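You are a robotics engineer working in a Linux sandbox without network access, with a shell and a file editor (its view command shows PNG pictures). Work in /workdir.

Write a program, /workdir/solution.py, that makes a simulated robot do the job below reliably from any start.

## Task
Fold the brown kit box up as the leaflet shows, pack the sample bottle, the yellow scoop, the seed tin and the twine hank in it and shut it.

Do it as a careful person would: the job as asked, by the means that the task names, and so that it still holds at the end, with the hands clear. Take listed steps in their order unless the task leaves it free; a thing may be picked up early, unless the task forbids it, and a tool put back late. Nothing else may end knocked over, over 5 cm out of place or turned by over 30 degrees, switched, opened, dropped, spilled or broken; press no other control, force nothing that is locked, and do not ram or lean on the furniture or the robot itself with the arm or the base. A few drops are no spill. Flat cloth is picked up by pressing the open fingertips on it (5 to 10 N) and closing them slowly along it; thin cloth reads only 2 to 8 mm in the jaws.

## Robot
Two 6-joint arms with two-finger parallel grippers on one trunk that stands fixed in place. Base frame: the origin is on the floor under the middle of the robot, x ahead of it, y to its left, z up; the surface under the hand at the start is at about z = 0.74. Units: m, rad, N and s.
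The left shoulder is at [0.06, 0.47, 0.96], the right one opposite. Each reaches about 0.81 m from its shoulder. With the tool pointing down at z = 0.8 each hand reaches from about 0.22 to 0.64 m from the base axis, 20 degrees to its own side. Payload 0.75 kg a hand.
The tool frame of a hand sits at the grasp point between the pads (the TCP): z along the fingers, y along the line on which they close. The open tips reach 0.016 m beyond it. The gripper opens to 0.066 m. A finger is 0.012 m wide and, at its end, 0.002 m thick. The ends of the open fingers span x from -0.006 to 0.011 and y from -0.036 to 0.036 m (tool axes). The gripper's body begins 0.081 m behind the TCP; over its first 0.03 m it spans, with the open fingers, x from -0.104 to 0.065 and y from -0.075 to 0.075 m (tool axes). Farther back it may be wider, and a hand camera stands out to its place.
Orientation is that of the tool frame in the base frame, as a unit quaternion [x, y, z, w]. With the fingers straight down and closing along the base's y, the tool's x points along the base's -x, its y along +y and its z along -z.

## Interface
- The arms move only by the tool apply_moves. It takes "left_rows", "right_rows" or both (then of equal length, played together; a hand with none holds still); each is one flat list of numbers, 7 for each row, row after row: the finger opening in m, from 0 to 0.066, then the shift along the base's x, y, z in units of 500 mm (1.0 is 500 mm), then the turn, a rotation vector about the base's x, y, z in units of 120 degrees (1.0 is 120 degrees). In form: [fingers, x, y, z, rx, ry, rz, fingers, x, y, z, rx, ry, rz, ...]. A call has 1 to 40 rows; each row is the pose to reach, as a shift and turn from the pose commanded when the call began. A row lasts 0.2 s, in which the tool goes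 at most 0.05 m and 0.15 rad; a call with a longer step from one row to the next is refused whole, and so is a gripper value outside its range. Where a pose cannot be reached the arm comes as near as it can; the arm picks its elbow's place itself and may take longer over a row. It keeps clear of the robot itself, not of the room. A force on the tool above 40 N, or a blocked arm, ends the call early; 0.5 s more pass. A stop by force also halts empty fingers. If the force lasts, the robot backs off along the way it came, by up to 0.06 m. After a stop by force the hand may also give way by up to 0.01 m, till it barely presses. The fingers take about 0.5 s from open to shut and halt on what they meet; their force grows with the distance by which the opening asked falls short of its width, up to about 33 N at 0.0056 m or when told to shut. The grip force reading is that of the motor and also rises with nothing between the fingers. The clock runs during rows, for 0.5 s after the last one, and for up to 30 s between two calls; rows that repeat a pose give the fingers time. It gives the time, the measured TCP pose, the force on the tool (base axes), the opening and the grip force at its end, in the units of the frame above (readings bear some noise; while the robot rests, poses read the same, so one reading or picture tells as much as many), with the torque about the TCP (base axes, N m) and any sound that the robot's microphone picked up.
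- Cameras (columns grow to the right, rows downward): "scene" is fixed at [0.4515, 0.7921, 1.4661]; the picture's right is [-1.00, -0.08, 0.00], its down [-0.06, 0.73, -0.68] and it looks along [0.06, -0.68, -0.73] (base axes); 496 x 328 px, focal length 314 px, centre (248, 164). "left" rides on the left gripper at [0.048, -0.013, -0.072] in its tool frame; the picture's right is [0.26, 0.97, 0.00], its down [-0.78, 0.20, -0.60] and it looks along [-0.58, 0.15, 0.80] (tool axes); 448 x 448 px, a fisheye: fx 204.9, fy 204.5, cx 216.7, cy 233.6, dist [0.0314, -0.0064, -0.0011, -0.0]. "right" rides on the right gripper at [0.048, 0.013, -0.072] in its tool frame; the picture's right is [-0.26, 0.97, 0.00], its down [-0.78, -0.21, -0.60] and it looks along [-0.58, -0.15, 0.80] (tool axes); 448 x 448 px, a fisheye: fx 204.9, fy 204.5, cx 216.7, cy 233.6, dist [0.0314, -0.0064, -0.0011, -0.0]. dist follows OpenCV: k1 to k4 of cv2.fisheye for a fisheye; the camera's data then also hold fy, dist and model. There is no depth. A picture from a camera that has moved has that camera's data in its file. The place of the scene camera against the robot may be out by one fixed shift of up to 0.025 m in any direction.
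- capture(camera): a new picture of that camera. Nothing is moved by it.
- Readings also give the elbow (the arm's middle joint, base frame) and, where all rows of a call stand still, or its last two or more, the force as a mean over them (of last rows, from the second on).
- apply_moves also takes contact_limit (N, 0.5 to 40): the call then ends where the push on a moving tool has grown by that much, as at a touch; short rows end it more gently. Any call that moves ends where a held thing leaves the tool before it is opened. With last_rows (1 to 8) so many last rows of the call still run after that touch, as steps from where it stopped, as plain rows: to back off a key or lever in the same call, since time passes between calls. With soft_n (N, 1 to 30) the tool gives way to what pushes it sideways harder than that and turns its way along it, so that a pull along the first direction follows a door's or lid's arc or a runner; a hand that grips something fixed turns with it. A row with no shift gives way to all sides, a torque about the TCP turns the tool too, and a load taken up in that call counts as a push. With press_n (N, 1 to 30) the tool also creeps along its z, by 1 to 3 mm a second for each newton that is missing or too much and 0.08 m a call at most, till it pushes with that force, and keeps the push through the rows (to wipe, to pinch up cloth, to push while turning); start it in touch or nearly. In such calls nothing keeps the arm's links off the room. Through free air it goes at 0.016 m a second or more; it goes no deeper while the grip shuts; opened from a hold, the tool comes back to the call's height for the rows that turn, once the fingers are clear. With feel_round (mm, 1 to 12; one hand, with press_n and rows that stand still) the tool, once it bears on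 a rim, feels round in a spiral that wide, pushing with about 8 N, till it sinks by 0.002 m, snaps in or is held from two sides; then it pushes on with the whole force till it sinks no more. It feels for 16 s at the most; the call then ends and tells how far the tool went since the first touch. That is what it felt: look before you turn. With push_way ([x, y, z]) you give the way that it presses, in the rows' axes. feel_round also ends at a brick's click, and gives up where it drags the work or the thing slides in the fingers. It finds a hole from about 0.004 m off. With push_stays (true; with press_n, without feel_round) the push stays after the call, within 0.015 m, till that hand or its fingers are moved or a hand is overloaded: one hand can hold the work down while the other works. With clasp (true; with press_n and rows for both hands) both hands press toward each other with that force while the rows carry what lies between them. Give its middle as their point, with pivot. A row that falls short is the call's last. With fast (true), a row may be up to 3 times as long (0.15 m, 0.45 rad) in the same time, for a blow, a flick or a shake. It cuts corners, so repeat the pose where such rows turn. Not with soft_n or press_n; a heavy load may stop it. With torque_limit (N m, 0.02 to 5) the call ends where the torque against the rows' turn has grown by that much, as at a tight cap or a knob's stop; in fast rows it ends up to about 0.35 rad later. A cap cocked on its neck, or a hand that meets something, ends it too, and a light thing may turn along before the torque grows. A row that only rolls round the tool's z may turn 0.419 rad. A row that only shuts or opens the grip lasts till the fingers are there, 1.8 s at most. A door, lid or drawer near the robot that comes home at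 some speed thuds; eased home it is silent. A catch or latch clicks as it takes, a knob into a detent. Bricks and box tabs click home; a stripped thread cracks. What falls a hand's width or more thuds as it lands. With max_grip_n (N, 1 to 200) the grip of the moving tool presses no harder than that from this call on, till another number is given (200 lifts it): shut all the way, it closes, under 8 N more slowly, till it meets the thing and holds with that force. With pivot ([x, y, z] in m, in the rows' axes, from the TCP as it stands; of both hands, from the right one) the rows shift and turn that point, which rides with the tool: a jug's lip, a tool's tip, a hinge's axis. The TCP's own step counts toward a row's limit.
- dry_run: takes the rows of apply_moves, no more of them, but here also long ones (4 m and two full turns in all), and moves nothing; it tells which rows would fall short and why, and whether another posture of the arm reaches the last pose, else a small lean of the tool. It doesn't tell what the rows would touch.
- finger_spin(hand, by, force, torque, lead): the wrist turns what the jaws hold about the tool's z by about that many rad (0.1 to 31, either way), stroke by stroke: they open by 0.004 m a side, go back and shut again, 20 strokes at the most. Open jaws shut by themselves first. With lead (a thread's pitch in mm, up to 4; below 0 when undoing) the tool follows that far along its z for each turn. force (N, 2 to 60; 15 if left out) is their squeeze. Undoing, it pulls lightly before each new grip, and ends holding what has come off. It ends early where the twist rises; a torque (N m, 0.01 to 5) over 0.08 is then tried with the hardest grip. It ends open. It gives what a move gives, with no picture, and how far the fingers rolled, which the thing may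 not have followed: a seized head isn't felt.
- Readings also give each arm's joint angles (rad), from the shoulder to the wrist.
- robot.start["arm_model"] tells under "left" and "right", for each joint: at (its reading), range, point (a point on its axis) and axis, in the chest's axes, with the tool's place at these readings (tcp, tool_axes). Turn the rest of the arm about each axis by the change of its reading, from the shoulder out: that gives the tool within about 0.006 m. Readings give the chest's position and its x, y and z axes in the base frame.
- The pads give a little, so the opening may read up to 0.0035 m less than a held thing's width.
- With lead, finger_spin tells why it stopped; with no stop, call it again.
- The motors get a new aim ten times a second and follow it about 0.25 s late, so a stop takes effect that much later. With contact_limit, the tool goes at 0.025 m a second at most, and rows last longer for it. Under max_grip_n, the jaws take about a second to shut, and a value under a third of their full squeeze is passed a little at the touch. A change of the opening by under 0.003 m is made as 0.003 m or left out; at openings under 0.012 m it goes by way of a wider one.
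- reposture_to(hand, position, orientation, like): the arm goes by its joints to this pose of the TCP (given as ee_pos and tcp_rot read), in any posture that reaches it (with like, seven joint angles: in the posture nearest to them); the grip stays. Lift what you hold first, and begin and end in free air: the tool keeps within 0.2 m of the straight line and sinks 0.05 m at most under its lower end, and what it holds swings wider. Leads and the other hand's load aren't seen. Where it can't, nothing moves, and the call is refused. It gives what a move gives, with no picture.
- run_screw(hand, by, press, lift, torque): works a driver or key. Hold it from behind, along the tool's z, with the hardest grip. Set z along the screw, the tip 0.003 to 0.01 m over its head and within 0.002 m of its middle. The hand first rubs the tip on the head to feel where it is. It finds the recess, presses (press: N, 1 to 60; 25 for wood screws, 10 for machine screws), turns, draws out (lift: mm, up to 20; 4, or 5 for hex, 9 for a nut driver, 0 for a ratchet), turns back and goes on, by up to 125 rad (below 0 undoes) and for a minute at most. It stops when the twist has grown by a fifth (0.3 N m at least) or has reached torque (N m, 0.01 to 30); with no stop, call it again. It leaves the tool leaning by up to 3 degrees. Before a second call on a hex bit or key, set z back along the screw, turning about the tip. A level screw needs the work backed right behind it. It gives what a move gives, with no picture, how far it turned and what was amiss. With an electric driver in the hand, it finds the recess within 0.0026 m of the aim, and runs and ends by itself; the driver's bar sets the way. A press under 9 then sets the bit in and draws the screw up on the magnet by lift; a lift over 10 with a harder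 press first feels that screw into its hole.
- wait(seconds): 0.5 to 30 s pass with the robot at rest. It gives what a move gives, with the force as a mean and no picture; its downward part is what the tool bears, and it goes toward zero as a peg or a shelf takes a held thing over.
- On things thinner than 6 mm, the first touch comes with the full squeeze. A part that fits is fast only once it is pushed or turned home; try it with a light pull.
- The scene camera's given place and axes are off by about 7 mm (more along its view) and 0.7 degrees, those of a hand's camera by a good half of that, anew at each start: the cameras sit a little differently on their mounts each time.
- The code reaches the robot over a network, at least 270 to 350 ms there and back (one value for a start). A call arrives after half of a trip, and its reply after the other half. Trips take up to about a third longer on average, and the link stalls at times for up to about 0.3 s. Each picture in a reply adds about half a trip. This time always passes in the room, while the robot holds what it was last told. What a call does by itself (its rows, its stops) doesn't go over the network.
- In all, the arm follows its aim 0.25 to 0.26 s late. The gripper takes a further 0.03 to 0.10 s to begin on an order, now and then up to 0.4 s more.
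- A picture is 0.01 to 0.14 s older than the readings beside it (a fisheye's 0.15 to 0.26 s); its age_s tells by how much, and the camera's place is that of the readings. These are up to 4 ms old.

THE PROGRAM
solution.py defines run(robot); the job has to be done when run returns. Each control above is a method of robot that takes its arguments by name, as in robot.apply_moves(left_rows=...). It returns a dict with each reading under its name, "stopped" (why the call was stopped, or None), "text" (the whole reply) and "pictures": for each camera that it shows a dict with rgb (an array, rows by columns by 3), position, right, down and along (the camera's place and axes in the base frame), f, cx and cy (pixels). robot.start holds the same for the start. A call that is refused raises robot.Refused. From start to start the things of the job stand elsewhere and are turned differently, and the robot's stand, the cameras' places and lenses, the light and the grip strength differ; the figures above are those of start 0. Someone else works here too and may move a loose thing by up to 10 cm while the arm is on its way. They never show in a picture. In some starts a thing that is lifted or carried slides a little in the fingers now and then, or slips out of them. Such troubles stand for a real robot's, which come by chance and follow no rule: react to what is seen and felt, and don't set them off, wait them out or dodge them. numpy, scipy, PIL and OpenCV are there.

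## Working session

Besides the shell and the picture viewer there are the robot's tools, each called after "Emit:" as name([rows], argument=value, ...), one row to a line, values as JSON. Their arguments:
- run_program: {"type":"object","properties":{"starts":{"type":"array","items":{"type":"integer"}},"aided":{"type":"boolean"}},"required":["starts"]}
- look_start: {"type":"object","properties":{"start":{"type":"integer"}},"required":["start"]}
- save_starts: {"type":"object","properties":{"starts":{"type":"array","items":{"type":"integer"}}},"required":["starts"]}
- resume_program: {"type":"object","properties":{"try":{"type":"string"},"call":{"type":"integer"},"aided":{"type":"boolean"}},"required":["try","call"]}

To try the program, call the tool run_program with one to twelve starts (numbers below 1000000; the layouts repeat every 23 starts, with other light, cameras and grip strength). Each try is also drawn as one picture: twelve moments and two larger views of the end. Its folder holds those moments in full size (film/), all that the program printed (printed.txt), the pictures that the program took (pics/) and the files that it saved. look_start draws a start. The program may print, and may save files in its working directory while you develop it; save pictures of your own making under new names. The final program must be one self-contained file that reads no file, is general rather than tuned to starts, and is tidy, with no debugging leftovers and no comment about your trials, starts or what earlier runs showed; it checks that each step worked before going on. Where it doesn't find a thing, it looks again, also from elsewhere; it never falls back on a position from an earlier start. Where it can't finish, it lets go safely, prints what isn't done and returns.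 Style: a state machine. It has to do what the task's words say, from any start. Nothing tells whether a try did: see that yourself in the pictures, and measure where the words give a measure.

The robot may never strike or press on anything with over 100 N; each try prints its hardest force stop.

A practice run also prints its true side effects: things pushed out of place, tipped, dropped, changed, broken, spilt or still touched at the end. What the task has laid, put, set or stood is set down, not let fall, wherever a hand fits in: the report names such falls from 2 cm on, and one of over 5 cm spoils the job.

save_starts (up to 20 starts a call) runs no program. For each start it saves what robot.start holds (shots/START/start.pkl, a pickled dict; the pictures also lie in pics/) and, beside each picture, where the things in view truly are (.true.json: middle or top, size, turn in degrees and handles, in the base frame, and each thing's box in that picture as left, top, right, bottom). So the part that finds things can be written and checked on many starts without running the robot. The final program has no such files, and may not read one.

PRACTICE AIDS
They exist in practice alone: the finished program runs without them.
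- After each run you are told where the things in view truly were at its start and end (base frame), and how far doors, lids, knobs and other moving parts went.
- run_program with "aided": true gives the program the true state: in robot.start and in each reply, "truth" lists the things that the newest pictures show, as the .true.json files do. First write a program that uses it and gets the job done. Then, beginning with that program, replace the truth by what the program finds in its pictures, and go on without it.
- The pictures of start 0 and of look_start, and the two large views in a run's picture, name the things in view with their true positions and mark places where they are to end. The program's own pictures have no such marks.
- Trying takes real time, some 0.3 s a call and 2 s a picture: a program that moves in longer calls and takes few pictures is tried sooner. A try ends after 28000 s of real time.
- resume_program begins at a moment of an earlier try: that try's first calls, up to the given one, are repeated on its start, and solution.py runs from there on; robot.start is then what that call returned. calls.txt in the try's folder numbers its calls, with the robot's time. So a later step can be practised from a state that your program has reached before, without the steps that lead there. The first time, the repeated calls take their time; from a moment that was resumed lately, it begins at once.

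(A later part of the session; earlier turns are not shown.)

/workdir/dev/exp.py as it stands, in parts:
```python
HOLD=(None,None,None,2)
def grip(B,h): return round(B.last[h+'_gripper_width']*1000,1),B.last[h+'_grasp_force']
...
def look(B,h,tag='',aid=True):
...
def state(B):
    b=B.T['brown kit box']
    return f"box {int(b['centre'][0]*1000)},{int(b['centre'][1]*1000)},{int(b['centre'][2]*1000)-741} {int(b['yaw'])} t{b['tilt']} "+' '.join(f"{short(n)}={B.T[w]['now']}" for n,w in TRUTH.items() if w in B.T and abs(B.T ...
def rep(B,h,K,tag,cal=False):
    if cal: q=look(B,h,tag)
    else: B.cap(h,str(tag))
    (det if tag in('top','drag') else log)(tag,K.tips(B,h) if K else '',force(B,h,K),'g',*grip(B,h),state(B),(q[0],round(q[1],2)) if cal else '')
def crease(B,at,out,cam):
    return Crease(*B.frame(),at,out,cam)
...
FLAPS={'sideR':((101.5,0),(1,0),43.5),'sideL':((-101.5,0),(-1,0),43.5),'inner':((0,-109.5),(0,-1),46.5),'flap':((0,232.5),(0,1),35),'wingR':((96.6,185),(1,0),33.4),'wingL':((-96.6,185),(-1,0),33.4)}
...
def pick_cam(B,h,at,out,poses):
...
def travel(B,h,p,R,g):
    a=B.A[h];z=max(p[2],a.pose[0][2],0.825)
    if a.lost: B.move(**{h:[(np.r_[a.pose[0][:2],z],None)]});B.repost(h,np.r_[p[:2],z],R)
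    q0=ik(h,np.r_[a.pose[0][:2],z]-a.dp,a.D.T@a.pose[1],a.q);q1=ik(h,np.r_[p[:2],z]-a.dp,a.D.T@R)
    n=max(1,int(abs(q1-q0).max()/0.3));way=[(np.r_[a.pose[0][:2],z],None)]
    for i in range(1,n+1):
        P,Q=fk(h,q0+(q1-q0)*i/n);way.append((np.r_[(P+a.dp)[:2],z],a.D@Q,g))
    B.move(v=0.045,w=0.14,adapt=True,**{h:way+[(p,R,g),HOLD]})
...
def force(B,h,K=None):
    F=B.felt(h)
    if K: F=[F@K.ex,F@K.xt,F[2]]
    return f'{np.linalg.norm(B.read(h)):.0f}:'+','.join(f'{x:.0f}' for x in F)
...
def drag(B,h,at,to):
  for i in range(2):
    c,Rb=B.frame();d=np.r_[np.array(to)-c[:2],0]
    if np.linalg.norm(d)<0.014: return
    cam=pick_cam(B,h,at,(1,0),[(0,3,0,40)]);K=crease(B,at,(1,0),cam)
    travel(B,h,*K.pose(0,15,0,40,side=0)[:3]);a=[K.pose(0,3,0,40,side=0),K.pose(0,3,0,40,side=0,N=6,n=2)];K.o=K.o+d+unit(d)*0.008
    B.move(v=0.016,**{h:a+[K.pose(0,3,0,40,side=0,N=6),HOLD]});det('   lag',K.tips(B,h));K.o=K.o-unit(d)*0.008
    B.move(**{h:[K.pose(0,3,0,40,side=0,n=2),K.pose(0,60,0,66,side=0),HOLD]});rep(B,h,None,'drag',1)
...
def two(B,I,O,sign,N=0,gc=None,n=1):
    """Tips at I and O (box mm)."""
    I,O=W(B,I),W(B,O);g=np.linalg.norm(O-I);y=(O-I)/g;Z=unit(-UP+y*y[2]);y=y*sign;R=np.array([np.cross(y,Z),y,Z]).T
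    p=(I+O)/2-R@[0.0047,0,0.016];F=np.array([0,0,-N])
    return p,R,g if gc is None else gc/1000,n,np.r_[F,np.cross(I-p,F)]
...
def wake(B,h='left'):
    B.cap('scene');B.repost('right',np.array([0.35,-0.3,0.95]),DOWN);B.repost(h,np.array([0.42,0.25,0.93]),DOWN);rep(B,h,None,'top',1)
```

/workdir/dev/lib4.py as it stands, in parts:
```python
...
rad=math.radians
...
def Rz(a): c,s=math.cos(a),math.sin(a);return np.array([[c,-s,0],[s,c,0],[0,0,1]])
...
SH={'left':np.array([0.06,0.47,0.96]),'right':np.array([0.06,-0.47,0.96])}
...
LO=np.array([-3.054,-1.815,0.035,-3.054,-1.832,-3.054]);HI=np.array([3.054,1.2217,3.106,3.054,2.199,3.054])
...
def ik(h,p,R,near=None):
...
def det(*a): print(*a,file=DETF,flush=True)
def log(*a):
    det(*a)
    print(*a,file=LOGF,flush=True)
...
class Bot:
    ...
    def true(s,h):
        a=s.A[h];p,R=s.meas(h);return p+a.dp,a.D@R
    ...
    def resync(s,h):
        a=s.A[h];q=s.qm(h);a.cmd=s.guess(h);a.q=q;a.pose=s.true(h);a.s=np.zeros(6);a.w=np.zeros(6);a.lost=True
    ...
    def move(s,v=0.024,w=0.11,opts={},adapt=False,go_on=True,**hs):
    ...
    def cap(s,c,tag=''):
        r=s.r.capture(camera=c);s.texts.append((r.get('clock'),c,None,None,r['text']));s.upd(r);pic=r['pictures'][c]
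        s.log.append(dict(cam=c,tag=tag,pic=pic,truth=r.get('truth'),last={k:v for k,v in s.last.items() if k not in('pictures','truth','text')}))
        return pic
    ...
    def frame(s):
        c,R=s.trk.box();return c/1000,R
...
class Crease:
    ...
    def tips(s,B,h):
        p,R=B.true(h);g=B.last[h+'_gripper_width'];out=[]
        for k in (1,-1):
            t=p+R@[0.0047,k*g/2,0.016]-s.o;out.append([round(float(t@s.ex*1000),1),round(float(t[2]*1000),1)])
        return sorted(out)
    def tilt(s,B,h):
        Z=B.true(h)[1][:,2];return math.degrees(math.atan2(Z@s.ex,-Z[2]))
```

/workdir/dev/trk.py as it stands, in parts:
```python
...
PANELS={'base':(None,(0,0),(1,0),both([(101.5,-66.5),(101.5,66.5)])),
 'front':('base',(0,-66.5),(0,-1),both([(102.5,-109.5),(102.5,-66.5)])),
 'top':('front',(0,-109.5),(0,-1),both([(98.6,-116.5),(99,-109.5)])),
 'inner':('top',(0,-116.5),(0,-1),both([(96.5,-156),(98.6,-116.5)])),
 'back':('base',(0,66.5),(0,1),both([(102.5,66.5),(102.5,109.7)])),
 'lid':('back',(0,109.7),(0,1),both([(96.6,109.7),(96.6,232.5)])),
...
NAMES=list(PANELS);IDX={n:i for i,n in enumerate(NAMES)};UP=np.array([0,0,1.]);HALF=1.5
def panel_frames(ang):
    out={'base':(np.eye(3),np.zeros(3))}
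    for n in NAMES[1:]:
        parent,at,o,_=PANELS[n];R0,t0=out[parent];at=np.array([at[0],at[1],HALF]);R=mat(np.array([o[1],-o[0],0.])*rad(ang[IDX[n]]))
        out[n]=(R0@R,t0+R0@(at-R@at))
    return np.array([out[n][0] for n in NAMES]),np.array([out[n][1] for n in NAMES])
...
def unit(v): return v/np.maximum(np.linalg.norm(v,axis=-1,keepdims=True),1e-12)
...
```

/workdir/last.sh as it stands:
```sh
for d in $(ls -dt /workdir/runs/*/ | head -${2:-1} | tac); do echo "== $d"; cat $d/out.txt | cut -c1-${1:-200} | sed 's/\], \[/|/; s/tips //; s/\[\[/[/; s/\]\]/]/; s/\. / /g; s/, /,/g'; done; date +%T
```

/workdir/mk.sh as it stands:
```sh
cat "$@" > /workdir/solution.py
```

```bash
cd /workdir
cat > dev/f4.py <<'E'
FLAT=-2.3
def kept(th): return max(0,0.63*th-8.7)
def dirn(a): return np.array([math.cos(rad(a)),math.sin(rad(a))])
class Flap:
    """A panel seen along its crease: u outward, z up, in mm."""
    def __init__(s,B,name):
        s.name=name;s.at,s.out,s.L=SPOTS[name];s.rest=(B.trk.angle('top'),B.trk.angle('inner'))
    def outline(s,th):
        a,b=s.rest;links={'inner':[(7,th/2),(39.5,th)],'front':[(43,th),(7,th+a),(0.1,th+a+b)]}.get(s.name,[(s.L,th)]);p=np.array([0,1.5]);pts=[]
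        for l,a in links: pts+=[p+x*dirn(a)+1.5*dirn(a-90) for x in np.linspace(0,l,int(l)+2)];p=p+l*dirn(a)
        return np.array(pts)
    def corner(s,th): return s.outline(th)[-1]
    def kept(s,th): return 2*kept(th/2) if s.name=='inner' else kept(th)
    def gap(s,d,th,t):
        r=s.outline(th)-[-d,3];u=r@dirn(t);up=r@dirn(t+90)>-0.3;up[-1]=True
        return u[up].max()
    def lean(s,d,th,e):
        r=s.outline(min(th,110))-[-d,3];x,z=r[-1];a,b=s.outline(th)[-10]-[-d,3]
        t=math.degrees(math.atan2(z,x)-math.asin(min(e/math.hypot(x,z),1)))+max(0,th-110)*0.6
        return min(t,50,max(12,math.degrees(math.atan2(b,a))) if th>100 else 50)
def settle(B,h):
    if np.linalg.norm(B.true(h)[0]-B.A[h].pose[0])>0.011: log('  ! off');p,R=B.A[h].pose;B.resync(h);B.move(**{h:[(p,R),HOLD]})
#        squeeze, lifts from (<2, <6, more), set for a full fold, end, need, farthest inner tip
RECIPE={'sid':(12,(28,45,58),19,140,72,26),'win':(12,(28,45,58),5,164,86,38),'fla':(17,(28,45,58),5,168,88,40),'inn':(14,(52,60,70),22,178,86,42),'fro':(18,(40,50,60),22,101,48,26)}
def fold(B,h,name,cam,N=14):
    S=Flap(B,name);at,out=S.at,S.out;K=crease(B,at,out,cam);th0=angle(B,name);P,lifts,ripe,end,need,far=RECIPE[name[:3]]
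    room=lambda th:min(63.3-S.outline(min(th,90))[:,0].max(),far);high=lambda th:(62 if name=='front' else 0)+max(25,S.corner(th)[1]+12)
    D=room(th0);travel(B,h,*K.pose(-D,high(th0),FLAT,66)[:3]);look(B,h,'hover');K=crease(B,at,out,cam)
    r=K.o[:2]-SH[h][:2];line=f'{name} psi{math.degrees(math.acos(unit(r)@K.ex[:2])):.0f} r{np.linalg.norm(r):.2f}';det(line);way=[];t0=B.last['clock']
    for cycle in range(10):
        B.move(v=0.008,**{h:way+[K.pose(-D,3,FLAT,66),K.pose(-D,3,FLAT,66,N=N,n=2),(None,None,None,3)]});f0=force(B,h,K);c0=K.o.copy()
        look(B,h,'down');K=crease(B,at,out,cam);tp=K.tips(B,h);slid=(K.o-c0)@K.ex*1000;th0=angle(B,name);d=-tp[0][0];t=FLAT;line+=f' {th0:.0f}';S=Flap(B,name)
        if abs(tp[0][1]-3)>5 or d<5:
            line+=' miss';det('  miss',tp);D=room(th0);way=[K.pose(-D,high(th0),FLAT,66,n=4)];continue
        K.o=K.o+[0,0,(tp[0][1]-3)/1000]
        xe=S.outline(min(th0,90))[:,0].max();e=S.corner(th0)[1];g=min(d+xe,63.5)+0.3;ps=[];soft=th0>=(24 if name=='inner' else 12)
        if not soft:
            for i in range(4):
                g-=3.1
                B.move(**{h:[K.pose(-d,3,t,d+xe,g,N=N,T=4),HOLD]});w,f=grip(B,h);ps.append(f)
                if f>(P-2 if th0<2 else 4): break
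                t+=0.4
            d=min(d,w-xe+1+f/15)
        else: g=grip(B,h)[0]
        full=th0>ripe;line+=f" {'Z' if full else 'A' if th0<2 else 'B'}"
        top=end if full else lifts[int(th0>=2)+int(th0>=6)];th=th0-2.5*soft;up=[];off=t-S.lean(d,th0,e) if th0<60 else 0
        while th<top:
            th=min(top,th+(2.5 if th<min(th0+25,50) else 4.5 if th<70 else 7));t=S.lean(d,th,e)+off*max(0,1-(th-th0)/70) if th0<60 else min(FLAT+(th-th0),S.lean(d,th,0))
            G=S.gap(d,th,t);sq=np.interp(th,[20,60,100],[P/4.5,P/6.5,2.5])+(3 if th<65 or name=='front' else 0)
            if G-g<sq: g-=max(3.1,sq-(G-g));d-=0.5*(th<70)
            up.append((th,t,G,K.pose(-d,3,t,G,max(g,0),N=N,T=np.interp(th,[0,60,130,160],[4,5,5,1]))))
        rows=[u[3] for u in up];ok=B.move(opts=dict(max_grip_n=P),**{h:rows[:1]+[HOLD]*int(soft)+rows[1:]+[HOLD]*int(full)});B.cap(h,name);a=(round(angle(B,name)),grip(B,h),force(B,h,K),K.tips(B,h)[0],round(K.tilt(B,h)));way=[];low=S.kept(top)
        line+=f'>{a[0]:.0f}'+'!'*int(a[0]<top-12)
        if ok:
            for th,t,G,_ in up[-2::-1]:
                if th<low-2: break
                if th<70 and len(way)%2==0 and th>low+8: way.append(None);continue
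                if G-g>np.interp(th-low,[0,15],[4.5,5.5]): g+=max(3.1,G-g-3)
                way.append(K.pose(-d,3,t,G,g,N=N,T=min(3,(th-low)/4)))
            way=[w for w in way if w]
        else: t=K.tilt(B,h);G=grip(B,h)[0]
        way+=[K.pose(-d,3,t,G,min(66,G+5),N=N/2,n=2)]
        det(f'  {th0:.1f} I{tp[0]} s{slid:.0f} {f0}',ps,'->',top,*a,'' if ok else 'STOP')
        if full:
            G=min(66,d+max(0,S.outline(low)[:,0].max())+12);t=max(low-90,FLAT)
            B.move(opts=dict(max_grip_n=200),**{h:way+[K.pose(-d,6,t,G,n=2),K.pose(-d,max(62,S.corner(low)[1]+15+35*(name=='front')),0,G),HOLD]});look(B,h,'free');th0=angle(B,name);way=[];K=crease(B,at,out,cam);D=room(th0)
            if th0>=need: break
            way=[K.pose(-D,max(58,high(th0)),FLAT,66,n=3)]
        else:
            B.move(opts=dict(max_grip_n=200),**{h:way+[K.pose(-d,6,max(FLAT,t-6),66,n=2),K.pose(-d,8,FLAT,66,n=2),HOLD]});settle(B,h);look(B,h,'up');K=crease(B,at,out,cam);th0=angle(B,name);D=room(th0);way=[K.pose(-D,8,FLAT,66,n=2)]
    else: B.move(**{h:way+[K.pose(-D,62,0,66)]})
    log(line,f'= {th0:.0f} in {B.last["clock"]-t0:.0f}s');return th0>=need
def hull(B):
    fr=panel_frames(B.trk.x[ANG]);return np.concatenate([np.c_[np.array(PANELS[n][3]),np.zeros(len(PANELS[n][3]))]@fr[0][k].T+fr[1][k] for k,n in enumerate(NAMES)])[:,:2]/1000
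SPOTS=dict(FLAPS,front=((0,-66.5),(0,-1),46),fearR=((90,-55),None,0),fearL=((-90,-55),None,0),bearR=((90,55),None,0),bearL=((-90,55),None,0))
def ease(c,yaw,name):
    """How well the left arm works at this panel, for boxes at c turned by yaw: under 0 it cannot."""
    at,out,L=SPOTS[name];z=np.exp(1j*np.radians(yaw));p=c+z*complex(*at)/1000;u=p-complex(*SH['left'][:2]);r=abs(u)
    m=[(r-0.30)/0.09,(0.56-r)/0.07,(p.real-0.31)/0.02,(0.545-p.imag)/0.02]
    if out:
        ex=z*complex(*out);psi=np.degrees(abs(np.angle(ex/u)));e=p+ex*(L+4)/1000;w=p-ex*0.17
        m+=[(psi-36)/25,(e.real-0.305)/0.015,(0.545-e.imag)/0.015,(0.575-abs(w-complex(*SH['left'][:2])))/0.06,(w.real-0.27)/0.03,(abs(w-complex(*SH['left'][:2]))-0.24)/0.05,(0.66-w.real)/0.03,0.3+(165-psi)/45]
        if name=='front': m+=[(125-psi)/25]
    return np.minimum(np.min(m,0),1)
def arrange(B,names,turn=True):
    c,Rb=B.frame();c0=complex(*c[:2]);y0=B.trk.x[5]
    if min(ease(c0,y0,n) for n in names[:1+(names[0]=='inner')])>(0.45 if turn else 0.15): return
    X,Y,A=np.meshgrid(np.arange(0.33,0.56,0.01),np.arange(0.16,0.52,0.01),y0+(np.arange(-175,176,5.) if turn else np.zeros(1)),indexing='ij');C=(X+1j*Y).ravel();A=A.ravel()
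    H=hull(B);P=C[:,None]+np.exp(1j*np.radians(A))[:,None]*(H[:,0]+1j*H[:,1]);now=c0+np.exp(1j*rad(y0))*(H[:,0]+1j*H[:,1])
    ok=(P.imag.min(1)>min(0.14,now.imag.min() if not turn else 1))&(P.real.max(1)<0.665)&(P.real.min(1)>0.2);score=0;run=np.ones(len(C),bool)
    for i,n in enumerate(names):
        e=ease(C,A,n);run&=e>(0.55 if i else 0.1);score=score+run*((0.3+e)*(2 if i==0 else 0.6))
    score=np.where(ok,score-abs(A-y0)/300-abs(C-c0)*2,-9)
    for k in np.argsort(-score)[:600:3]:
        plan=carry_plan(B,C[k],A[k]) if turn else 1
        if plan: break
    det('arrange',names[0],np.round(C[k],2),round(A[k]),[round(float(ease(C[k],A[k],n)),1) for n in names])
    if turn: carry(B,*plan)
    else: drag(B,'left',(0,0),(C[k].real,C[k].imag))
def carry_plan(B,to,yaw,h='left'):
    c,Rb=B.frame();c0=complex(*c[:2]);y0=B.trk.x[5];best=None;n=max(2,int(abs(yaw-y0)/12),int(abs(to-c0)/0.03));H=hull(B);H=H[:,0]+1j*H[:,1];path=[]
    for f in np.linspace(0,1,n+1):
        a=y0+(yaw-y0)*f;z=np.exp(1j*rad(a));mid=(c0+np.exp(1j*rad(y0))*0.05j)*(1-f)+(to+np.exp(1j*rad(yaw))*0.05j)*f;p=mid-z*0.05j;P=p+z*H
        if 0<f<1: p+=1j*max(0,min(0.14,(c0+np.exp(1j*rad(y0))*H).imag.min())-P.imag.min())-max(0,P.real.max()-0.665)
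        path.append((np.array([p.real,p.imag,0.74]),Rz(rad(a))))
    for name in ('sideR','sideL'):
        th=angle(B,name);at,out,L=FLAPS[name];at=(at[0],25)
        if th<60: continue
        for s in (1,-1):
            pose=lambda fr,a,g,up=0,at=at,out=out,s=s,th=th:Crease(*fr,at,out,(0,s)).pose(a*math.cos(rad(th)),1.5+a*math.sin(rad(th))+up,(th-90)*0.7,g,side=0)[:3]
            qs=[ik(h,*pose(path[0],62,0)[:2])]+[ik(h,*pose(fr,20,0)[:2]) for fr in path]+[ik(h,*pose(path[-1],62,0)[:2])]
            if any(q is None for q in qs): continue
            qs=np.unwrap(qs,axis=0);cost=abs(qs[:,5]).max()+0.3*abs(qs[0]-B.A[h].q).max()
            if (qs>HI-.1).any() or (qs<LO+.1).any() or qs[:,4].min()<0.28 or min(pose(fr,20,0)[0][0] for fr in path)<0.28: continue
            if best is None or cost<best[0]: best=(cost,pose)
    return best and (best[1],path)
def carry(B,pose,path,h='left'):
    travel(B,h,*pose(B.frame(),58,36));look(B,h,'carry');fr=B.frame()
    B.move(v=0.012,**{h:[pose(fr,20,36),pose(fr,20,0)+(3,),HOLD]});w=grip(B,h)
    B.move(v=0.02,w=0.1,**{h:[pose(fr,20,0,4)]+[pose(f,20,0,4) for f in path[1:]]+[pose(path[-1],20,0,1)+(3,),pose(path[-1],20,36,1)+(3,),pose(path[-1],60,36),HOLD]});look(B,h,'carried')
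    det('  carried',w,state(B),f't={B.last["clock"]:.0f}')
def do_fold(B,name,**k):
    h='left';at,out,L=SPOTS[name];cam=pick_cam(B,h,at,out,[(-20,30,0,66),(-20,3,15,60),(-20,3,30,60),(-25,3,50,20)]);return fold(B,h,name,cam,**k)
def ear(B,name,N=15,h='left'):
    sx,sy=np.sign(SPOTS[name][0]);P=np.array([18,32.]);loc=lambda q,z:(sx*(101.5-q[0]),sy*(63.3-q[1]),z)
    path=[(-20,-14),(-9,-20),(6,-22),(20,-14),(28,-2),(30,12),(27,22),(23.5,28.5)];best=None
    for sign in (1,-1):
        qs=[ik(h,*two(B,loc(P,3),loc(q,6),sign)[:2]) for q in path]
        if any(q is None for q in qs): continue
        cost=max(abs(q[5]) for q in qs)+10*max(abs(a-b).max()>2 for a,b in zip(qs,qs[1:]))
        if best is None or cost<best[0]: best=(cost,sign)
    sign=best[1];pose=lambda q,z,up=0,**k:two(B,loc(P,3+up),loc(q,z+up),sign,**k);t0=B.last['clock']
    travel(B,h,*pose(path[0],7,52)[:3]);look(B,h,'ear');y0=B.trk.x[5];zs=[3+np.linalg.norm(P-q)*0.07 for q in path]
    B.move(v=0.012,**{h:[pose(path[0],7,52),pose(path[0],7),pose(path[0],7,N=N,n=2)]+[pose(q,z,N=N,n=2) for q,z in zip(path[1:],zs[1:])]+[pose(path[-1],zs[-1],N=N,gc=2,n=2),HOLD]});B.cap(h,name);a=angle(B,name),grip(B,h),force(B,h)
    B.move(**{h:[pose(path[k],zs[k],N=N,n=2) for k in (6,5,4)]+[pose(path[3],zs[3],N=4,n=2),pose(path[3],zs[3],3,n=2),pose(path[3],zs[3],60),HOLD]});look(B,h,'free')
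    log(name,*a,'=',angle(B,name),f'turned {B.trk.x[5]-y0:.0f} in {B.last["clock"]-t0:.0f}s')
def rolled(K,F,A,s,t,N=0,sq=0,up=0,n=1,T=0):
    I=np.array([0,1.5])+43*dirn(F)+7*dirn(F+A/2)+s*dirn(F+A)+1.5*dirn(F+A-90);g=(1.5-dirn(F-90)@(I-[0,1.5]))/(dirn(F-90)@dirn(t))
    return K.pose(I[0],I[1]+up,t,min(g,66),min(max(g-sq,0),66),N=N,n=n,T=T)
def roll_over(B,h='left'):
    at,out,_=SPOTS['front'];cam=pick_cam(B,h,at,out,[(-10,75,-25,60),(-25,45,-20,40),(-8,14,0,10)]);K=crease(B,at,out,cam);F,A=angle(B,'front'),angle(B,'inner')
    travel(B,h,*rolled(K,F,A,30,-22,sq=-10,up=15)[:3]);look(B,h,'roll');K=crease(B,at,out,cam);B.said={};log('roll',state(B))
    for tag,way in (('a',[rolled(K,F,A,30,-22,sq=-10),rolled(K,F+8,A+10,30,-22,4,-3,n=3,T=1),rolled(K,72,A+22,30,-20,8,0,n=3,T=3)]),('b',[rolled(K,92,124,30,-12,10,1,n=5,T=3)]),('c',[rolled(K,92,150,29,-6,10,3,n=4,T=1)]),('d',[rolled(K,91,178,28,0,10,5,n=5)]),('e',[rolled(K,91,180,28,0,14,10,n=3)])):
        B.move(v=0.008,**{h:way+[HOLD]});B.cap('scene',tag);rep(B,h,K,tag)
    B.move(**{h:[rolled(K,90,180,28,0,0,-14,n=4),rolled(K,90,180,28,0,0,-20,up=70),HOLD]});rep(B,h,None,'free',1);B.cap('scene')
def job(B):
    h='left';wake(B);c,Rb=B.frame();sides=sorted(('sideR','sideL'),key=lambda n:-max(ease(complex(x,c[1]),B.trk.x[5],n)-abs(x-c[0])*3 for x in np.arange(0.35,0.5,0.01)))
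    todo=sides+['fearR','fearL','inner','front']
    for i,n in enumerate(todo):
        arrange(B,todo[i:] if i else todo[:1],i>0)
        if 'ear' in n: ear(B,n)
        elif not do_fold(B,n): return
    roll_over(B)
E
bash mk.sh dev/lib4.py dev/trk.py dev/exp.py dev/f4.py && python3 -c "
import solution as S,numpy as np
class T:
    def angle(s,n): return 48
class B: trk=T()
for n in ('inner','front','sideR'):
    F=S.Flap(B,n)
    for th in (0,20,50,90,101,140,178):
        d=14 if th<101 or n=='front' else 30
        t=F.lean(d,th,F.corner(0)[1]);print(n,th,F.corner(th).round(1),round(t,1),round(F.gap(d,th,t),1))
"; rm -f out.txt det.txt
```

```text
inner 0 [46.5  0. ] -2.8 60.6
inner 20 [44.5 14.8] 11.4 59.7
inner 50 [32.9 33.8] 33.3 56.1
inner 90 [ 6.4 45.9] 50 46.0
inner 101 [-1.6 46. ] 48.7 51.0
inner 140 [-26.9  34.6] 50 26.2
inner 178 [-39.3  11.4] 50 10.2
front 0 [49.2  7. ] -2.7 62.9
front 20 [44.3 23.4] 12.9 61.4
front 50 [27.4 42.7] 36.8 57.0
front 90 [-5.5 50.7] 50 42.5
front 101 [-14.7  48.7] 50 36.4
front 140 [-41.2  28.9] 50 9.3
front 178 [-49.3  -2.2] 50 0.6
sideR 0 [43.5  0. ] -3.0 57.6
sideR 20 [41.4 15. ] 12.2 56.7
sideR 50 [29.1 33.9] 35.6 53.0
sideR 90 [ 1.5 45. ] 50 42.1
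sideR 101 [-6.8 44.5] 50 46.7
sideR 140 [-32.4  30.6] 50 19.6
sideR 178 [-43.4   4.5] 50 1.1
```

Emit:
run_program(starts=[0,1,6,17], aided=true)

```text
start 0: the program ran to its end; ended at 340 s after 157 calls; force stops 5, the hardest at 40 N; side effects: kit inner is still touched; picture: runs/037_start0/film.png
truly, at the start (base frame, m): brown kit box middle [0.47, 0.252, 0.741], turned -11.0 degrees; sample bottle middle [0.573, -0.021, 0.759], turned -90.0 degrees; brown kit box inside top [0.47, 0.254, 0.743], turned -11.0 degrees; yellow scoop middle [0.574, -0.127, 0.759], turned -90.0 degrees; seed tin middle [0.488, -0.013, 0.759], turned -90.0 degrees; twine hank middle [0.489, -0.123, 0.759], turned -90.0 degrees; brown kit box left front ear middle [0.332, 0.187, 0.741], turned to -0.0 degrees (shut 90.0, open 0.0); brown kit box left side middle [0.349, 0.276, 0.741], turned to 0.0 degrees (shut 90.0, open 0.0); brown kit box wall top middle [0.448, 0.141, 0.741], turned to -0.0 degrees (shut 90.0, open 0.0); brown kit box inner wall middle [0.444, 0.117, 0.741], turned to -0.0 degrees (shut 90.0, open 0.0); brown kit box front wall middle [0.453, 0.166, 0.741], turned to -0.0 degrees (shut 90.0, open 0.0); goods board middle [0.528, -0.068, 0.748], turned -90.0 degrees; brown kit box left back ear middle [0.366, 0.362, 0.741], turned to 0.0 degrees (shut 90.0, open 0.0); brown kit box back wall middle [0.487, 0.339, 0.741], turned to -0.0 degrees (shut 90.0, open 0.0); brown kit box right front ear middle [0.574, 0.14, 0.741], turned to -0.0 degrees (shut 90.0, open 0.0); brown kit box right side middle [0.591, 0.229, 0.741], turned to 0.0 degrees (shut 90.0, open 0.0)
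truly, at the end (base frame, m): brown kit box middle [0.533, 0.632, 0.761], turned 2.0 degrees; sample bottle middle [0.573, -0.021, 0.759], turned -90.0 degrees; brown kit box inside top [0.533, 0.634, 0.762], turned 2.0 degrees; yellow scoop middle [0.574, -0.127, 0.759], turned -90.0 degrees; seed tin middle [0.488, -0.013, 0.759], turned -90.0 degrees; twine hank middle [0.489, -0.123, 0.759], turned -90.0 degrees; brown kit box inner wall middle [0.538, 0.522, 0.832], turned to 37.4 degrees (shut 90.0, open 0.0); brown kit box wall top middle [0.537, 0.53, 0.81], turned to 8.3 degrees (shut 90.0, open 0.0); brown kit box front wall middle [0.536, 0.552, 0.798], turned to 4.2 degrees (shut 90.0, open 0.0); brown kit box left front ear middle [0.454, 0.577, 0.815], turned to 77.0 degrees (shut 90.0, open 0.0); brown kit box right front ear middle [0.646, 0.563, 0.814], turned to 16.3 degrees (shut 90.0, open 0.0); brown kit box left side middle [0.426, 0.636, 0.782], turned to 75.2 degrees (shut 90.0, open 0.0); brown kit box right side middle [0.649, 0.643, 0.774], turned to 47.7 degrees (shut 90.0, open 0.0); brown kit box back wall middle [0.529, 0.712, 0.725], turned to -1.9 degrees (shut 90.0, open 0.0); brown kit box left back ear middle [0.422, 0.716, 0.746], turned to -0.2 degrees (shut 90.0, open 0.0); brown kit box right back ear middle [0.646, 0.722, 0.737], turned to -5.1 degrees (shut 90.0, open 0.0)
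truly, parts that move: brown kit box left front ear turns from 90 (shut) to 0 (open) degrees: -0 at the start, -12.6 to 142.2 on the way, 77 at the end; brown kit box left side turns from 90 (shut) to 0 (open) degrees: 0 at the start, 0 to 141.3 on the way, 75.2 at the end; brown kit box wall top turns from 90 (shut) to 0 (open) degrees: -0 at the start, -0 to 23.6 on the way, 8.3 at the end; brown kit box inner wall turns from 90 (shut) to 0 (open) degrees: -0 at the start, -1.1 to 69.3 on the way, 37.4 at the end; brown kit box front wall turns from 90 (shut) to 0 (open) degrees: -0 at the start, -1.1 to 4.3 on the way, 4.2 at the end; brown kit box left back ear turns from 90 (shut) to 0 (open) degrees: 0 at the start, -12.7 to 0 on the way, -0.2 at the end; brown kit box back wall turns from 90 (shut) to 0 (open) degrees: -0 at the start, -1.9 to 0.1 on the way, -1.9 at the end; brown kit box right front ear turns from 90 (shut) to 0 (open) degrees: -0 at the start, -21.3 to 16.7 on the way, 16.3 at the end

start 1: the program ran to its end; ended at 375 s after 182 calls; force stops 5, the hardest at 46 N; side effects: kit board was pushed out of place; picture: runs/037_start1/film.png
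truly, at the start (base frame, m): brown kit box middle [0.434, 0.327, 0.741], turned 26.0 degrees; sample bottle middle [0.506, -0.09, 0.759], turned -125.0 degrees; brown kit box inside top [0.433, 0.329, 0.743], turned 26.0 degrees; yellow scoop middle [0.445, -0.178, 0.759], turned -125.0 degrees; seed tin middle [0.441, -0.035, 0.759], turned -125.0 degrees; twine hank middle [0.378, -0.125, 0.759], turned -125.0 degrees; brown kit box left front ear middle [0.364, 0.192, 0.741], turned to -0.0 degrees (shut 90.0, open 0.0); brown kit box left side middle [0.324, 0.273, 0.741], turned to 0.0 degrees (shut 90.0, open 0.0); brown kit box front wall middle [0.473, 0.248, 0.741], turned to -0.0 degrees (shut 90.0, open 0.0); brown kit box wall top middle [0.484, 0.226, 0.741], turned to -0.0 degrees (shut 90.0, open 0.0); brown kit box inner wall middle [0.495, 0.204, 0.741], turned to -0.0 degrees (shut 90.0, open 0.0); goods board middle [0.442, -0.103, 0.748], turned -125.0 degrees; brown kit box left back ear middle [0.285, 0.352, 0.741], turned to 0.0 degrees (shut 90.0, open 0.0); brown kit box back wall middle [0.395, 0.406, 0.741], turned to -0.0 degrees (shut 90.0, open 0.0); brown kit box right front ear middle [0.584, 0.3, 0.741], turned to -0.0 degrees (shut 90.0, open 0.0); brown kit box right side middle [0.545, 0.381, 0.741], turned to 0.0 degrees (shut 90.0, open 0.0)
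truly, at the end (base frame, m): brown kit box middle [0.482, 0.385, 0.742], turned -29.0 degrees; brown kit box inside top [0.483, 0.386, 0.743], turned -29.0 degrees; yellow scoop middle [0.472, -0.217, 0.759], turned -156.0 degrees; twine hank middle [0.441, -0.137, 0.759], turned -156.0 degrees; brown kit box inner wall middle [0.44, 0.308, 0.804], turned to 47.1 degrees (shut 90.0, open 0.0); brown kit box wall top middle [0.438, 0.304, 0.781], turned to 3.3 degrees (shut 90.0, open 0.0); brown kit box front wall middle [0.444, 0.316, 0.76], turned to 57.0 degrees (shut 90.0, open 0.0); brown kit box right front ear middle [0.526, 0.286, 0.773], turned to 85.4 degrees (shut 90.0, open 0.0); brown kit box left front ear middle [0.34, 0.374, 0.767], turned to 57.8 degrees (shut 90.0, open 0.0); brown kit box right side middle [0.579, 0.332, 0.761], turned to 64.4 degrees (shut 90.0, open 0.0); brown kit box left side middle [0.374, 0.444, 0.745], turned to 8.1 degrees (shut 90.0, open 0.0); brown kit box back wall middle [0.524, 0.462, 0.742], turned to -0.0 degrees (shut 90.0, open 0.0); brown kit box right back ear middle [0.623, 0.407, 0.76], turned to -5.0 degrees (shut 90.0, open 0.0); brown kit box left back ear middle [0.416, 0.521, 0.744], turned to -0.6 degrees (shut 90.0, open 0.0); brown kit box lid middle [0.564, 0.535, 0.742], turned to 0.1 degrees (shut 90.0, open 0.0); goods board middle [0.508, -0.151, 0.748], turned -156.0 degrees
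truly, parts that move: brown kit box left front ear turns from 90 (shut) to 0 (open) degrees: -0 at the start, -19 to 107.4 on the way, 57.8 at the end; brown kit box left side turns from 90 (shut) to 0 (open) degrees: 0 at the start, 0 to 142.9 on the way, 8.1 at the end; brown kit box front wall turns from 90 (shut) to 0 (open) degrees: -0 at the start, -0.1 to 107.5 on the way, 57 at the end; brown kit box wall top turns from 90 (shut) to 0 (open) degrees: -0 at the start, -0.3 to 14.5 on the way, 3.3 at the end; brown kit box inner wall turns from 90 (shut) to 0 (open) degrees: -0 at the start, -0.1 to 148.6 on the way, 47.1 at the end; brown kit box left back ear turns from 90 (shut) to 0 (open) degrees: 0 at the start, -19 to 0 on the way, -0.6 at the end; brown kit box back wall turns from 90 (shut) to 0 (open) degrees: -0 at the start, -0.3 to 0.1 on the way, -0 at the end; brown kit box right front ear turns from 90 (shut) to 0 (open) degrees: -0 at the start, -17.7 to 153.1 on the way, 85.4 at the end

start 6: the program ran to its end; ended at 454 s after 219 calls; force stops 7, the hardest at 60 N; side effects: none; picture: runs/037_start6/film.png
truly, at the start (base frame, m): brown kit box middle [0.433, 0.147, 0.741], turned 20.0 degrees; sample bottle middle [0.425, -0.279, 0.759], turned 86.0 degrees; brown kit box inside top [0.432, 0.148, 0.743], turned 20.0 degrees; yellow scoop middle [0.432, -0.173, 0.759], turned 86.0 degrees; seed tin middle [0.51, -0.293, 0.759], turned 86.0 degrees; twine hank middle [0.517, -0.183, 0.759], turned 86.0 degrees; goods board middle [0.473, -0.235, 0.748], turned 86.0 degrees; brown kit box left side middle [0.317, 0.105, 0.741], turned to 0.0 degrees (shut 90.0, open 0.0); brown kit box left front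 ear middle [0.347, 0.02, 0.741], turned to -0.0 degrees (shut 90.0, open 0.0); brown kit box front wall middle [0.462, 0.063, 0.741], turned to -0.0 degrees (shut 90.0, open 0.0); brown kit box left back ear middle [0.288, 0.188, 0.741], turned to 0.0 degrees (shut 90.0, open 0.0); brown kit box wall top middle [0.471, 0.04, 0.741], turned to -0.0 degrees (shut 90.0, open 0.0); brown kit box inner wall middle [0.479, 0.017, 0.741], turned to -0.0 degrees (shut 90.0, open 0.0); brown kit box back wall middle [0.403, 0.23, 0.741], turned to -0.0 degrees (shut 90.0, open 0.0); brown kit box left lid wing middle [0.268, 0.273, 0.741], turned to 0.0 degrees (shut 90.0, open 0.0); brown kit box lid middle [0.375, 0.308, 0.741], turned to -0.0 degrees (shut 90.0, open 0.0)
truly, at the end (base frame, m): sample bottle middle [0.425, -0.279, 0.759], turned 86.0 degrees; yellow scoop middle [0.432, -0.173, 0.759], turned 86.0 degrees; seed tin middle [0.51, -0.293, 0.759], turned 86.0 degrees; twine hank middle [0.517, -0.183, 0.759], turned 86.0 degrees; goods board middle [0.473, -0.235, 0.748], turned 86.0 degrees; red tray middle [0.614, -0.49, 0.752], turned -90.0 degrees
truly, parts that move: brown kit box left side turns from 90 (shut) to 0 (open) degrees: 0 at the start, 0 to 141.7 on the way, 86.4 at the end; brown kit box left front ear turns from 90 (shut) to 0 (open) degrees: -0 at the start, -15.4 to 147.5 on the way, 95.2 at the end; brown kit box front wall turns from 90 (shut) to 0 (open) degrees: -0 at the start, -0.1 to 104.8 on the way, 47.4 at the end; brown kit box left back ear turns from 90 (shut) to 0 (open) degrees: 0 at the start, -15.3 to 0.1 on the way, -0.9 at the end; brown kit box wall top turns from 90 (shut) to 0 (open) degrees: -0 at the start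, -0 to 129 on the way, 90.1 at the end; brown kit box inner wall turns from 90 (shut) to 0 (open) degrees: -0 at the start, -1.1 to 45.2 on the way, 26.4 at the end; brown kit box back wall turns from 90 (shut) to 0 (open) degrees: -0 at the start, -0.6 to 0.2 on the way, -0.5 at the end; brown kit box left lid wing turns from 90 (shut) to 0 (open) degrees: 0 at the start, 0 to 0 on the way, 0 at the end

start 17: the program ran to its end; ended at 377 s after 174 calls; force stops 4, the hardest at 65 N; side effects: none; picture: runs/037_start17/film.png
truly, at the start (base frame, m): brown kit box middle [0.467, 0.322, 0.741], turned 29.0 degrees; sample bottle middle [0.611, -0.046, 0.759], turned -109.0 degrees; brown kit box inside top [0.466, 0.323, 0.743], turned 29.0 degrees; yellow scoop middle [0.576, -0.147, 0.759], turned -109.0 degrees; seed tin middle [0.534, -0.011, 0.759], turned -109.0 degrees; twine hank middle [0.498, -0.115, 0.759], turned -109.0 degrees; brown kit box left front ear middle [0.403, 0.183, 0.741], turned to -0.0 degrees (shut 90.0, open 0.0); brown kit box left side middle [0.359, 0.262, 0.741], turned to 0.0 degrees (shut 90.0, open 0.0); brown kit box front wall middle [0.51, 0.245, 0.741], turned to -0.0 degrees (shut 90.0, open 0.0); brown kit box wall top middle [0.522, 0.223, 0.741], turned to -0.0 degrees (shut 90.0, open 0.0); brown kit box inner wall middle [0.534, 0.202, 0.741], turned to -0.0 degrees (shut 90.0, open 0.0); brown kit box left back ear middle [0.317, 0.338, 0.741], turned to 0.0 degrees (shut 90.0, open 0.0); brown kit box back wall middle [0.424, 0.399, 0.741], turned to -0.0 degrees (shut 90.0, open 0.0); brown kit box left lid wing middle [0.283, 0.418, 0.741], turned to 0.0 degrees (shut 90.0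, open 0.0); brown kit box right front ear middle [0.618, 0.303, 0.741], turned to -0.0 degrees (shut 90.0, open 0.0); brown kit box right side middle [0.574, 0.382, 0.741], turned to 0.0 degrees (shut 90.0, open 0.0)
truly, at the end (base frame, m): brown kit box middle [0.462, 0.495, 0.742], turned -3.0 degrees; sample bottle middle [0.611, -0.046, 0.759], turned -109.0 degrees; brown kit box inside top [0.462, 0.497, 0.743], turned -3.0 degrees; seed tin middle [0.534, -0.011, 0.759], turned -109.0 degrees; twine hank middle [0.498, -0.115, 0.759], turned -109.0 degrees; brown kit box inner wall middle [0.456, 0.397, 0.78], turned to 1.5 degrees (shut 90.0, open 0.0); brown kit box wall top middle [0.456, 0.389, 0.757], turned to 92.0 degrees (shut 90.0, open 0.0); brown kit box front wall middle [0.457, 0.408, 0.748], turned to 16.7 degrees (shut 90.0, open 0.0); brown kit box right front ear middle [0.54, 0.422, 0.77], turned to 79.8 degrees (shut 90.0, open 0.0); brown kit box left front ear middle [0.377, 0.433, 0.769], turned to 81.4 degrees (shut 90.0, open 0.0); brown kit box right side middle [0.57, 0.489, 0.762], turned to 72.8 degrees (shut 90.0, open 0.0); brown kit box left side middle [0.355, 0.502, 0.763], turned to 75.6 degrees (shut 90.0, open 0.0); brown kit box back wall middle [0.467, 0.583, 0.742], turned to -0.5 degrees (shut 90.0, open 0.0); brown kit box right back ear middle [0.575, 0.576, 0.762], turned to -0.5 degrees (shut 90.0, open 0.0); brown kit box left back ear middle [0.36, 0.589, 0.763], turned to -1.1 degrees (shut 90.0, open 0.0); brown kit box lid middle [0.473, 0.666, 0.742], turned to -0.0 degrees (shut 90.0, open 0.0)
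truly, parts that move: brown kit box left front ear turns from 90 (shut) to 0 (open) degrees: -0 at the start, -8.1 to 146.3 on the way, 81.4 at the end; brown kit box left side turns from 90 (shut) to 0 (open) degrees: 0 at the start, 0 to 138.8 on the way, 75.6 at the end; brown kit box front wall turns from 90 (shut) to 0 (open) degrees: -0 at the start, -0.1 to 100.9 on the way, 16.7 at the end; brown kit box wall top turns from 90 (shut) to 0 (open) degrees: -0 at the start, -0 to 157.5 on the way, 92 at the end; brown kit box inner wall turns from 90 (shut) to 0 (open) degrees: -0 at the start, -1.3 to 14 on the way, 1.5 at the end; brown kit box left back ear turns from 90 (shut) to 0 (open) degrees: 0 at the start, -8.1 to 0 on the way, -1.1 at the end; brown kit box back wall turns from 90 (shut) to 0 (open) degrees: -0 at the start, -0.5 to -0 on the way, -0.5 at the end; brown kit box left lid wing turns from 90 (shut) to 0 (open) degrees: 0 at the start, 0 to 0.1 on the way, 0.1 at the end
```

```bash
cd /workdir && bash last.sh 190 4; grep -v '^ *!' runs/037_start0/det.txt | cut -c1-150 | tail -24
```

```text
== /workdir/runs/037_start0/
sideL psi158 r0.37 0 A>28 8 B>55 27 Z>141 = 79 in 49s
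sideR psi64 r0.48 0 A>9! 7 B>57 26 Z>144 = 77 in 43s
  ! row 11 (left hand): the force on the tool passed its limit  31
fearR -3.5 (57.0,1.6) 5:-2,1,7 = 9.8 turned -89 in 17s
fearL 142.2 (3.0,4.7) 17:2,-4,18 = 78.3 turned 6 in 20s
  ! row 33 (left hand): the force on the tool passed its limit  35
  ! row 23 (left hand): the force on the tool passed its limit  29
  ! row 17 (left hand): the force on the tool passed its limit  29
  ! row 19 (left hand): the force on the tool passed its limit  27
inner psi70 r0.49 0 A>0! 0 A>0! 0 A>2! 2 B>50 15 B>63 26 Z>77! 31 Z>77! 41 Z>53! 42 Z>64! 46 Z>60! = 46 in 165s
== /workdir/runs/037_start17/
sideL psi119 r0.37 0 A>30 13 B>60 24 Z>138 = 78 in 46s
sideR psi75 r0.45 0 A>29 8 B>54 25 Z>140 = 75 in 50s
fearR 135.3 (5.9,18.4) 24:12,0,22 = 74.9 turned -3 in 20s
fearL 146.3 (4.3,10.4) 23:-8,4,23 = 80.4 turned 1 in 23s
inner psi65 r0.45 0 A>2! 2 B>52 14 B>20! 19 B>68 28 Z>136! 72 Z>167 = 89 in 99s
  ! row 1 (left hand): the force on the tool passed its limit a 15
front psi72 r0.42 0 A>39 15 B>56 26 Z>76! 35 Z>101 = 52 in 63s
roll box 461,457,1 -3 t0 fro=52.1 top=69.9 siR=71.9 feR=79.7 siL=72.0 feL=81.4 beL=-1.1
a [-23.7,55.8|9.9,43.4] 10:1,-2,10 g 35.9 1.4 box 459,462,0 -4 t0 fro=63.9 top=95.1 inn=1.8 siR=76.1 feR=106.6 siL=76.4 feL=106.1 
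  ! row 5 (left hand): the force on the tool passed its limit a 7
b [-24.3,50.1|7.4,41.2] 4:-1,4,3 g 32.9 0.3 box 463,470,0 -4 t0 fro=52.6 top=108.2 inn=3.2 siR=84.4 feR=107.7 siL=84.8 feL=106.6 
  ! row 4 (left hand): the force on the tool passed its limit a 6
c [-24.5,51.2|0.4,46.2] 4:-1,3,4 g 25.4 0.1 box 466,470,0 -4 t0 fro=50.2 top=108.5 inn=3.4 siR=84.3 feR=104.4 siL=84.7 feL=103.3 
  ! row 6 (left hand): the force on the tool passed its limit a 7
d [-2.4,27.4|6.0,27.1] 7:0,-3,-5 g 8.4 0.1 box 463,472,1 -4 t0 fro=9.4 top=139.4 inn=5.2 siR=74.3 feR=92.6 siL=77.0 feL=92.7 
e [-3.5,11.1|-3.5,11.1] 15:1,3,14 g 0.0 24.3 box 459,474,1 -4 t0 top=157.3 inn=12.2 siR=74.2 feR=104.2 siL=76.9 feL=104.8 
free  9:-1,0,-0 g 31.3 0.0 box 462,495,1 -3 t0 fro=16.7 top=92.0 inn=1.5 siR=72.8 feR=79.8 siL=75.6 feL=81.4 (150,0.9)
== /workdir/runs/037_start1/
  ! row 2 (left hand): the force on the tool passed its limit a 15
  ! row 29 (left hand): the force on the tool passed its limit  29
sideL psi123 r0.40 0 A>30 12 B>61 28 Z>143 = 76 in 41s
sideR psi73 r0.45 0 A>8! 8 B>59 21 Z>143 = 76 in 46s
fearR 136.5 (5.9,14.7) 21:8,-0,20 = 75.1 turned -2 in 20s
  ! row 5 (left hand): the force on the tool passed its limit a 18
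fearL 8.8 (19.5,26.4) 34:1,8,35 = 2.2 turned -235 in 21s
inner psi83 r0.39 0 A>0! 0 A>0! 0 A>0! 0 A>5! 5 B>60 25 Z>160! = 88 in 96s
  ! row 2 (left hand): the force on the tool passed its limit a 15
  ! row 16 (left hand): the force on the tool passed its limit  18
front psi91 r0.40 0 A>37 12 B>59 16 B>27! 27 Z>107 = 57 in 59s
roll box 468,371,1 -29 t0 fro=57.3 top=5.8 inn=72.5 siR=64.4 feR=85.4 beR=-5.0 siL=8.3 feL=57.4
a [-24.7,42.1|9.2,29.9] 1:0,2,-0 g 36.0 0.1 box 482,399,1 -31 t0 fro=41.5 top=5.4 inn=76.2 feR=85.3 siL=10.0 feL=43.3 beL=-1.4 
b [-35.8,16.0|-3.5,9.2] 6:0,6,-0 g 33.0 0.0 box 484,401,1 -31 t0 fro=42.5 siL=9.9 feL=44.2 beL=-1.3 
c [-26.7,9.6|-3.8,7.1] 13:-1,6,10 g 23.1 5.8 box 485,403,1 -31 t0 fro=42.2 top=5.2 feR=85.2 feL=44.0 
d [-9.9,9.6|-3.6,9.5] 4:-1,2,5 g 6.3 2.6 box 477,377,1 -29 t0 fro=79.5 top=2.7 inn=29.4 feR=85.5 siL=7.1 feL=79.4 
e [-7.6,9.3|-4.6,9.3] 15:-2,-8,14 g 3.0 18.9 box 476,375,1 -29 t0 fro=84.7 inn=22.4 feR=87.0 siL=7.0 feL=84.2 
free  9:-2,1,-0 g 31.0 0.2 box 482,385,1 -29 t0 fro=57.0 top=3.3 inn=47.1 feR=85.4 siL=8.1 feL=57.8 (190,0.93)
== /workdir/runs/037_start6/
sideR psi50 r0.52 0 A>0! 0 A>27 8 B>51 22 Z>29! 25 Z>141 = 76 in 82s
  ! row 2 (left hand): the force on the tool passed its limit a 14
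sideL psi100 r0.39 0 A>28 8 B>57 20 Z>142 = 75 in 48s
fearR 135.9 (6.1,16.7) 25:-11,2,25 = 73.9 turned -1 in 19s
  ! row 12 (left hand): the force on the tool passed its limit  31
fearL 5.6 (57.5,1.6) 7:5,-2,6 = 15.2 turned 72 in 21s
  ! row 23 (left hand): the force on the tool passed its limit  33
inner psi61 r0.43 0 A>2! 2 A>47 13 B>14! 14 B>60 24 Z>82! 39 Z>161! = 92 in 102s
  ! row 2 (left hand): the force on the tool passed its limit a 15
  ! row 21 (left hand): the force on the tool passed its limit  25
front psi76 r0.38 0 A>26! 6 B>54 18 B>51 25 Z>59! 22 B>66 31 Z>105 = 54 in 90s
roll box 435,475,1 -9 t0 fro=54.0 top=55.1 inn=17.4 siR=67.4 feR=81.2 siL=66.9 feL=78.6
a [-28.4,55.2|8.1,41.6] 12:-2,2,11 g 38.9 3.5 box 434,483,1 -10 t0 fro=70.4 top=71.7 inn=24.6 siR=73.6 siL=73.3 feL=111.8 
  ! row 5 (left hand): the force on the tool passed its limit a 7
b [-26.2,46.9|6.3,38.3] 7:-1,7,3 g 33.6 1.9 box 440,492,1 -10 t0 fro=58.7 top=84.5 inn=27.9 siR=85.3 siL=84.9 feL=107.0 
  ! row 4 (left hand): the force on the tool passed its limit a 6
c [-26.4,47.1|8.6,40.1] 2:-1,2,3 g 35.7 0.1 box 442,498,1 -9 t0 fro=47.4 top=90.1 inn=26.4 siR=87.1 siL=86.4 feL=95.2 
  ! heard: thud,thud 7
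d [-7.6,4.9|-1.3,4.9] 9:-1,9,1 g 6.3 0.1 box 472,1054,-686 -15 t170  
e [-3.9,4.9|-3.9,4.9] 5:0,5,4 g 0.0 16.8 box 472,1054,-686 -15 t170  
free  8:0,-0,1 g 31.1 0.1 box 472,1054,-686 -15 t170  (13,0.36)
05:47:01
sideL psi158 r0.37 0 A>28 8 B>55 27 Z>141 = 79 in 49s
arrange sideR (0.47+0.31j) 55 [1.0, 0.6, 1.0, -1.0, -1.0]
  carried (1.8, 32.9) box 470,308,1 54 t0 siL=78.9 t=74
sideR psi64 r0.48
  0.1 I[-19.9, 0.0] s-1 18:3,-2,20 [12.9] -> 28 9 (54.8, 0.1) 15:-0,15,20 [-21.0, 5.5] 17 
  6.9 I[-20.9, 0.1] s-1 17:0,-1,19 [10.5] -> 58 57 (50.4, 7.2) 30:5,-2,25 [-22.2, 5.8] 33 
  25.8 I[-23.9, -0.5] s-0 16:-1,-1,17 [] -> 140 144 (14.8, 9.6) 25:-4,-10,23 [-31.3, 4.9] 50 
sideR psi64 r0.48 0 A>9! 7 B>57 26 Z>144 = 77 in 43s
fearR -3.5 (57.0, 1.6) 5:-2,1,7 = 9.8 turned -89 in 17s
arrange fearL (0.53+0.44j) 0 [1.0, 1.0, 1.0]
  carried (1.8, 33.1) box 526,443,1 0 t0 fro=1.0 siR=76.5 feR=9.8 beR=-5.0 t=152
fearL 142.2 (3.0, 4.7) 17:2,-4,18 = 78.3 turned 6 in 20s
inner psi70 r0.49
  0.2 I[-16.2, 0.5] s-0 20:-4,6,21 [3.8, 7.8, 16.3] -> 52 0 (47.8, 0.0) 27:3,5,24 [-16.1, -0.3] 34 
  0.5 I[-17.3, 0.7] s-0 18:-3,3,20 [1.9, 1.5, 13.1] -> 52 0 (45.6, 0.1) 23:4,2,20 [-14.5, -1.0] 35 
  0.5 I[-16.9, 0.6] s-0 22:-6,9,22 [2.3, 0.2, 8.7, 16.3] -> 52 2 (45.6, 0.1) 26:4,2,23 [-14.2, -1.0] 36 
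  2.0 I[-16.8, 1.1] s-1 19:-4,9,18 [1.4, 0.0, 8.6] -> 60 50 (45.6, 5.7) 26:6,1,21 [-9.5, -1.9] 42 
  15.3 I[-18.8, 0.6] s0 19:-4,5,20 [1.7, 0.7, 7.7] -> 70 63 (44.4, 0.1) 27:4,4,23 [-14.6, -1.2] 38 
  26.3 I[-21.5, 1.1] s0 20:-3,1,22 [] -> 178 77 (32.8, 8.8) 6:0,3,7 [-20.3, 0.2] 50 STOP
  31.4 I[-25.9, 1.5] s-0 10:-3,3,11 [] -> 178 77 (33.2, 13.7) 29:6,12,24 [-32.9, -3.2] 49 
  41.0 I[-29.1, 1.4] s-3 15:0,-7,14 [] -> 178 53 (49.4, 0.1) 14:-2,-12,-3 [-47.0, -0.4] 42 STOP
  41.5 I[-26.3, 0.6] s0 27:-4,15,25 [] -> 178 64 (49.4, 1.1) 5:-0,-4,3 [-28.6, 1.7] 23 STOP
  46.5 I[-29.1, 0.3] s0 17:-2,-2,18 [] -> 178 60 (49.2, 0.4) 14:-4,-12,1 [-38.3, 2.5] 29 STOP
inner psi70 r0.49 0 A>0! 0 A>0! 0 A>2! 2 B>50 15 B>63 26 Z>77! 31 Z>77! 41 Z>53! 42 Z>64! 46 Z>60! = 46 in 165s
```

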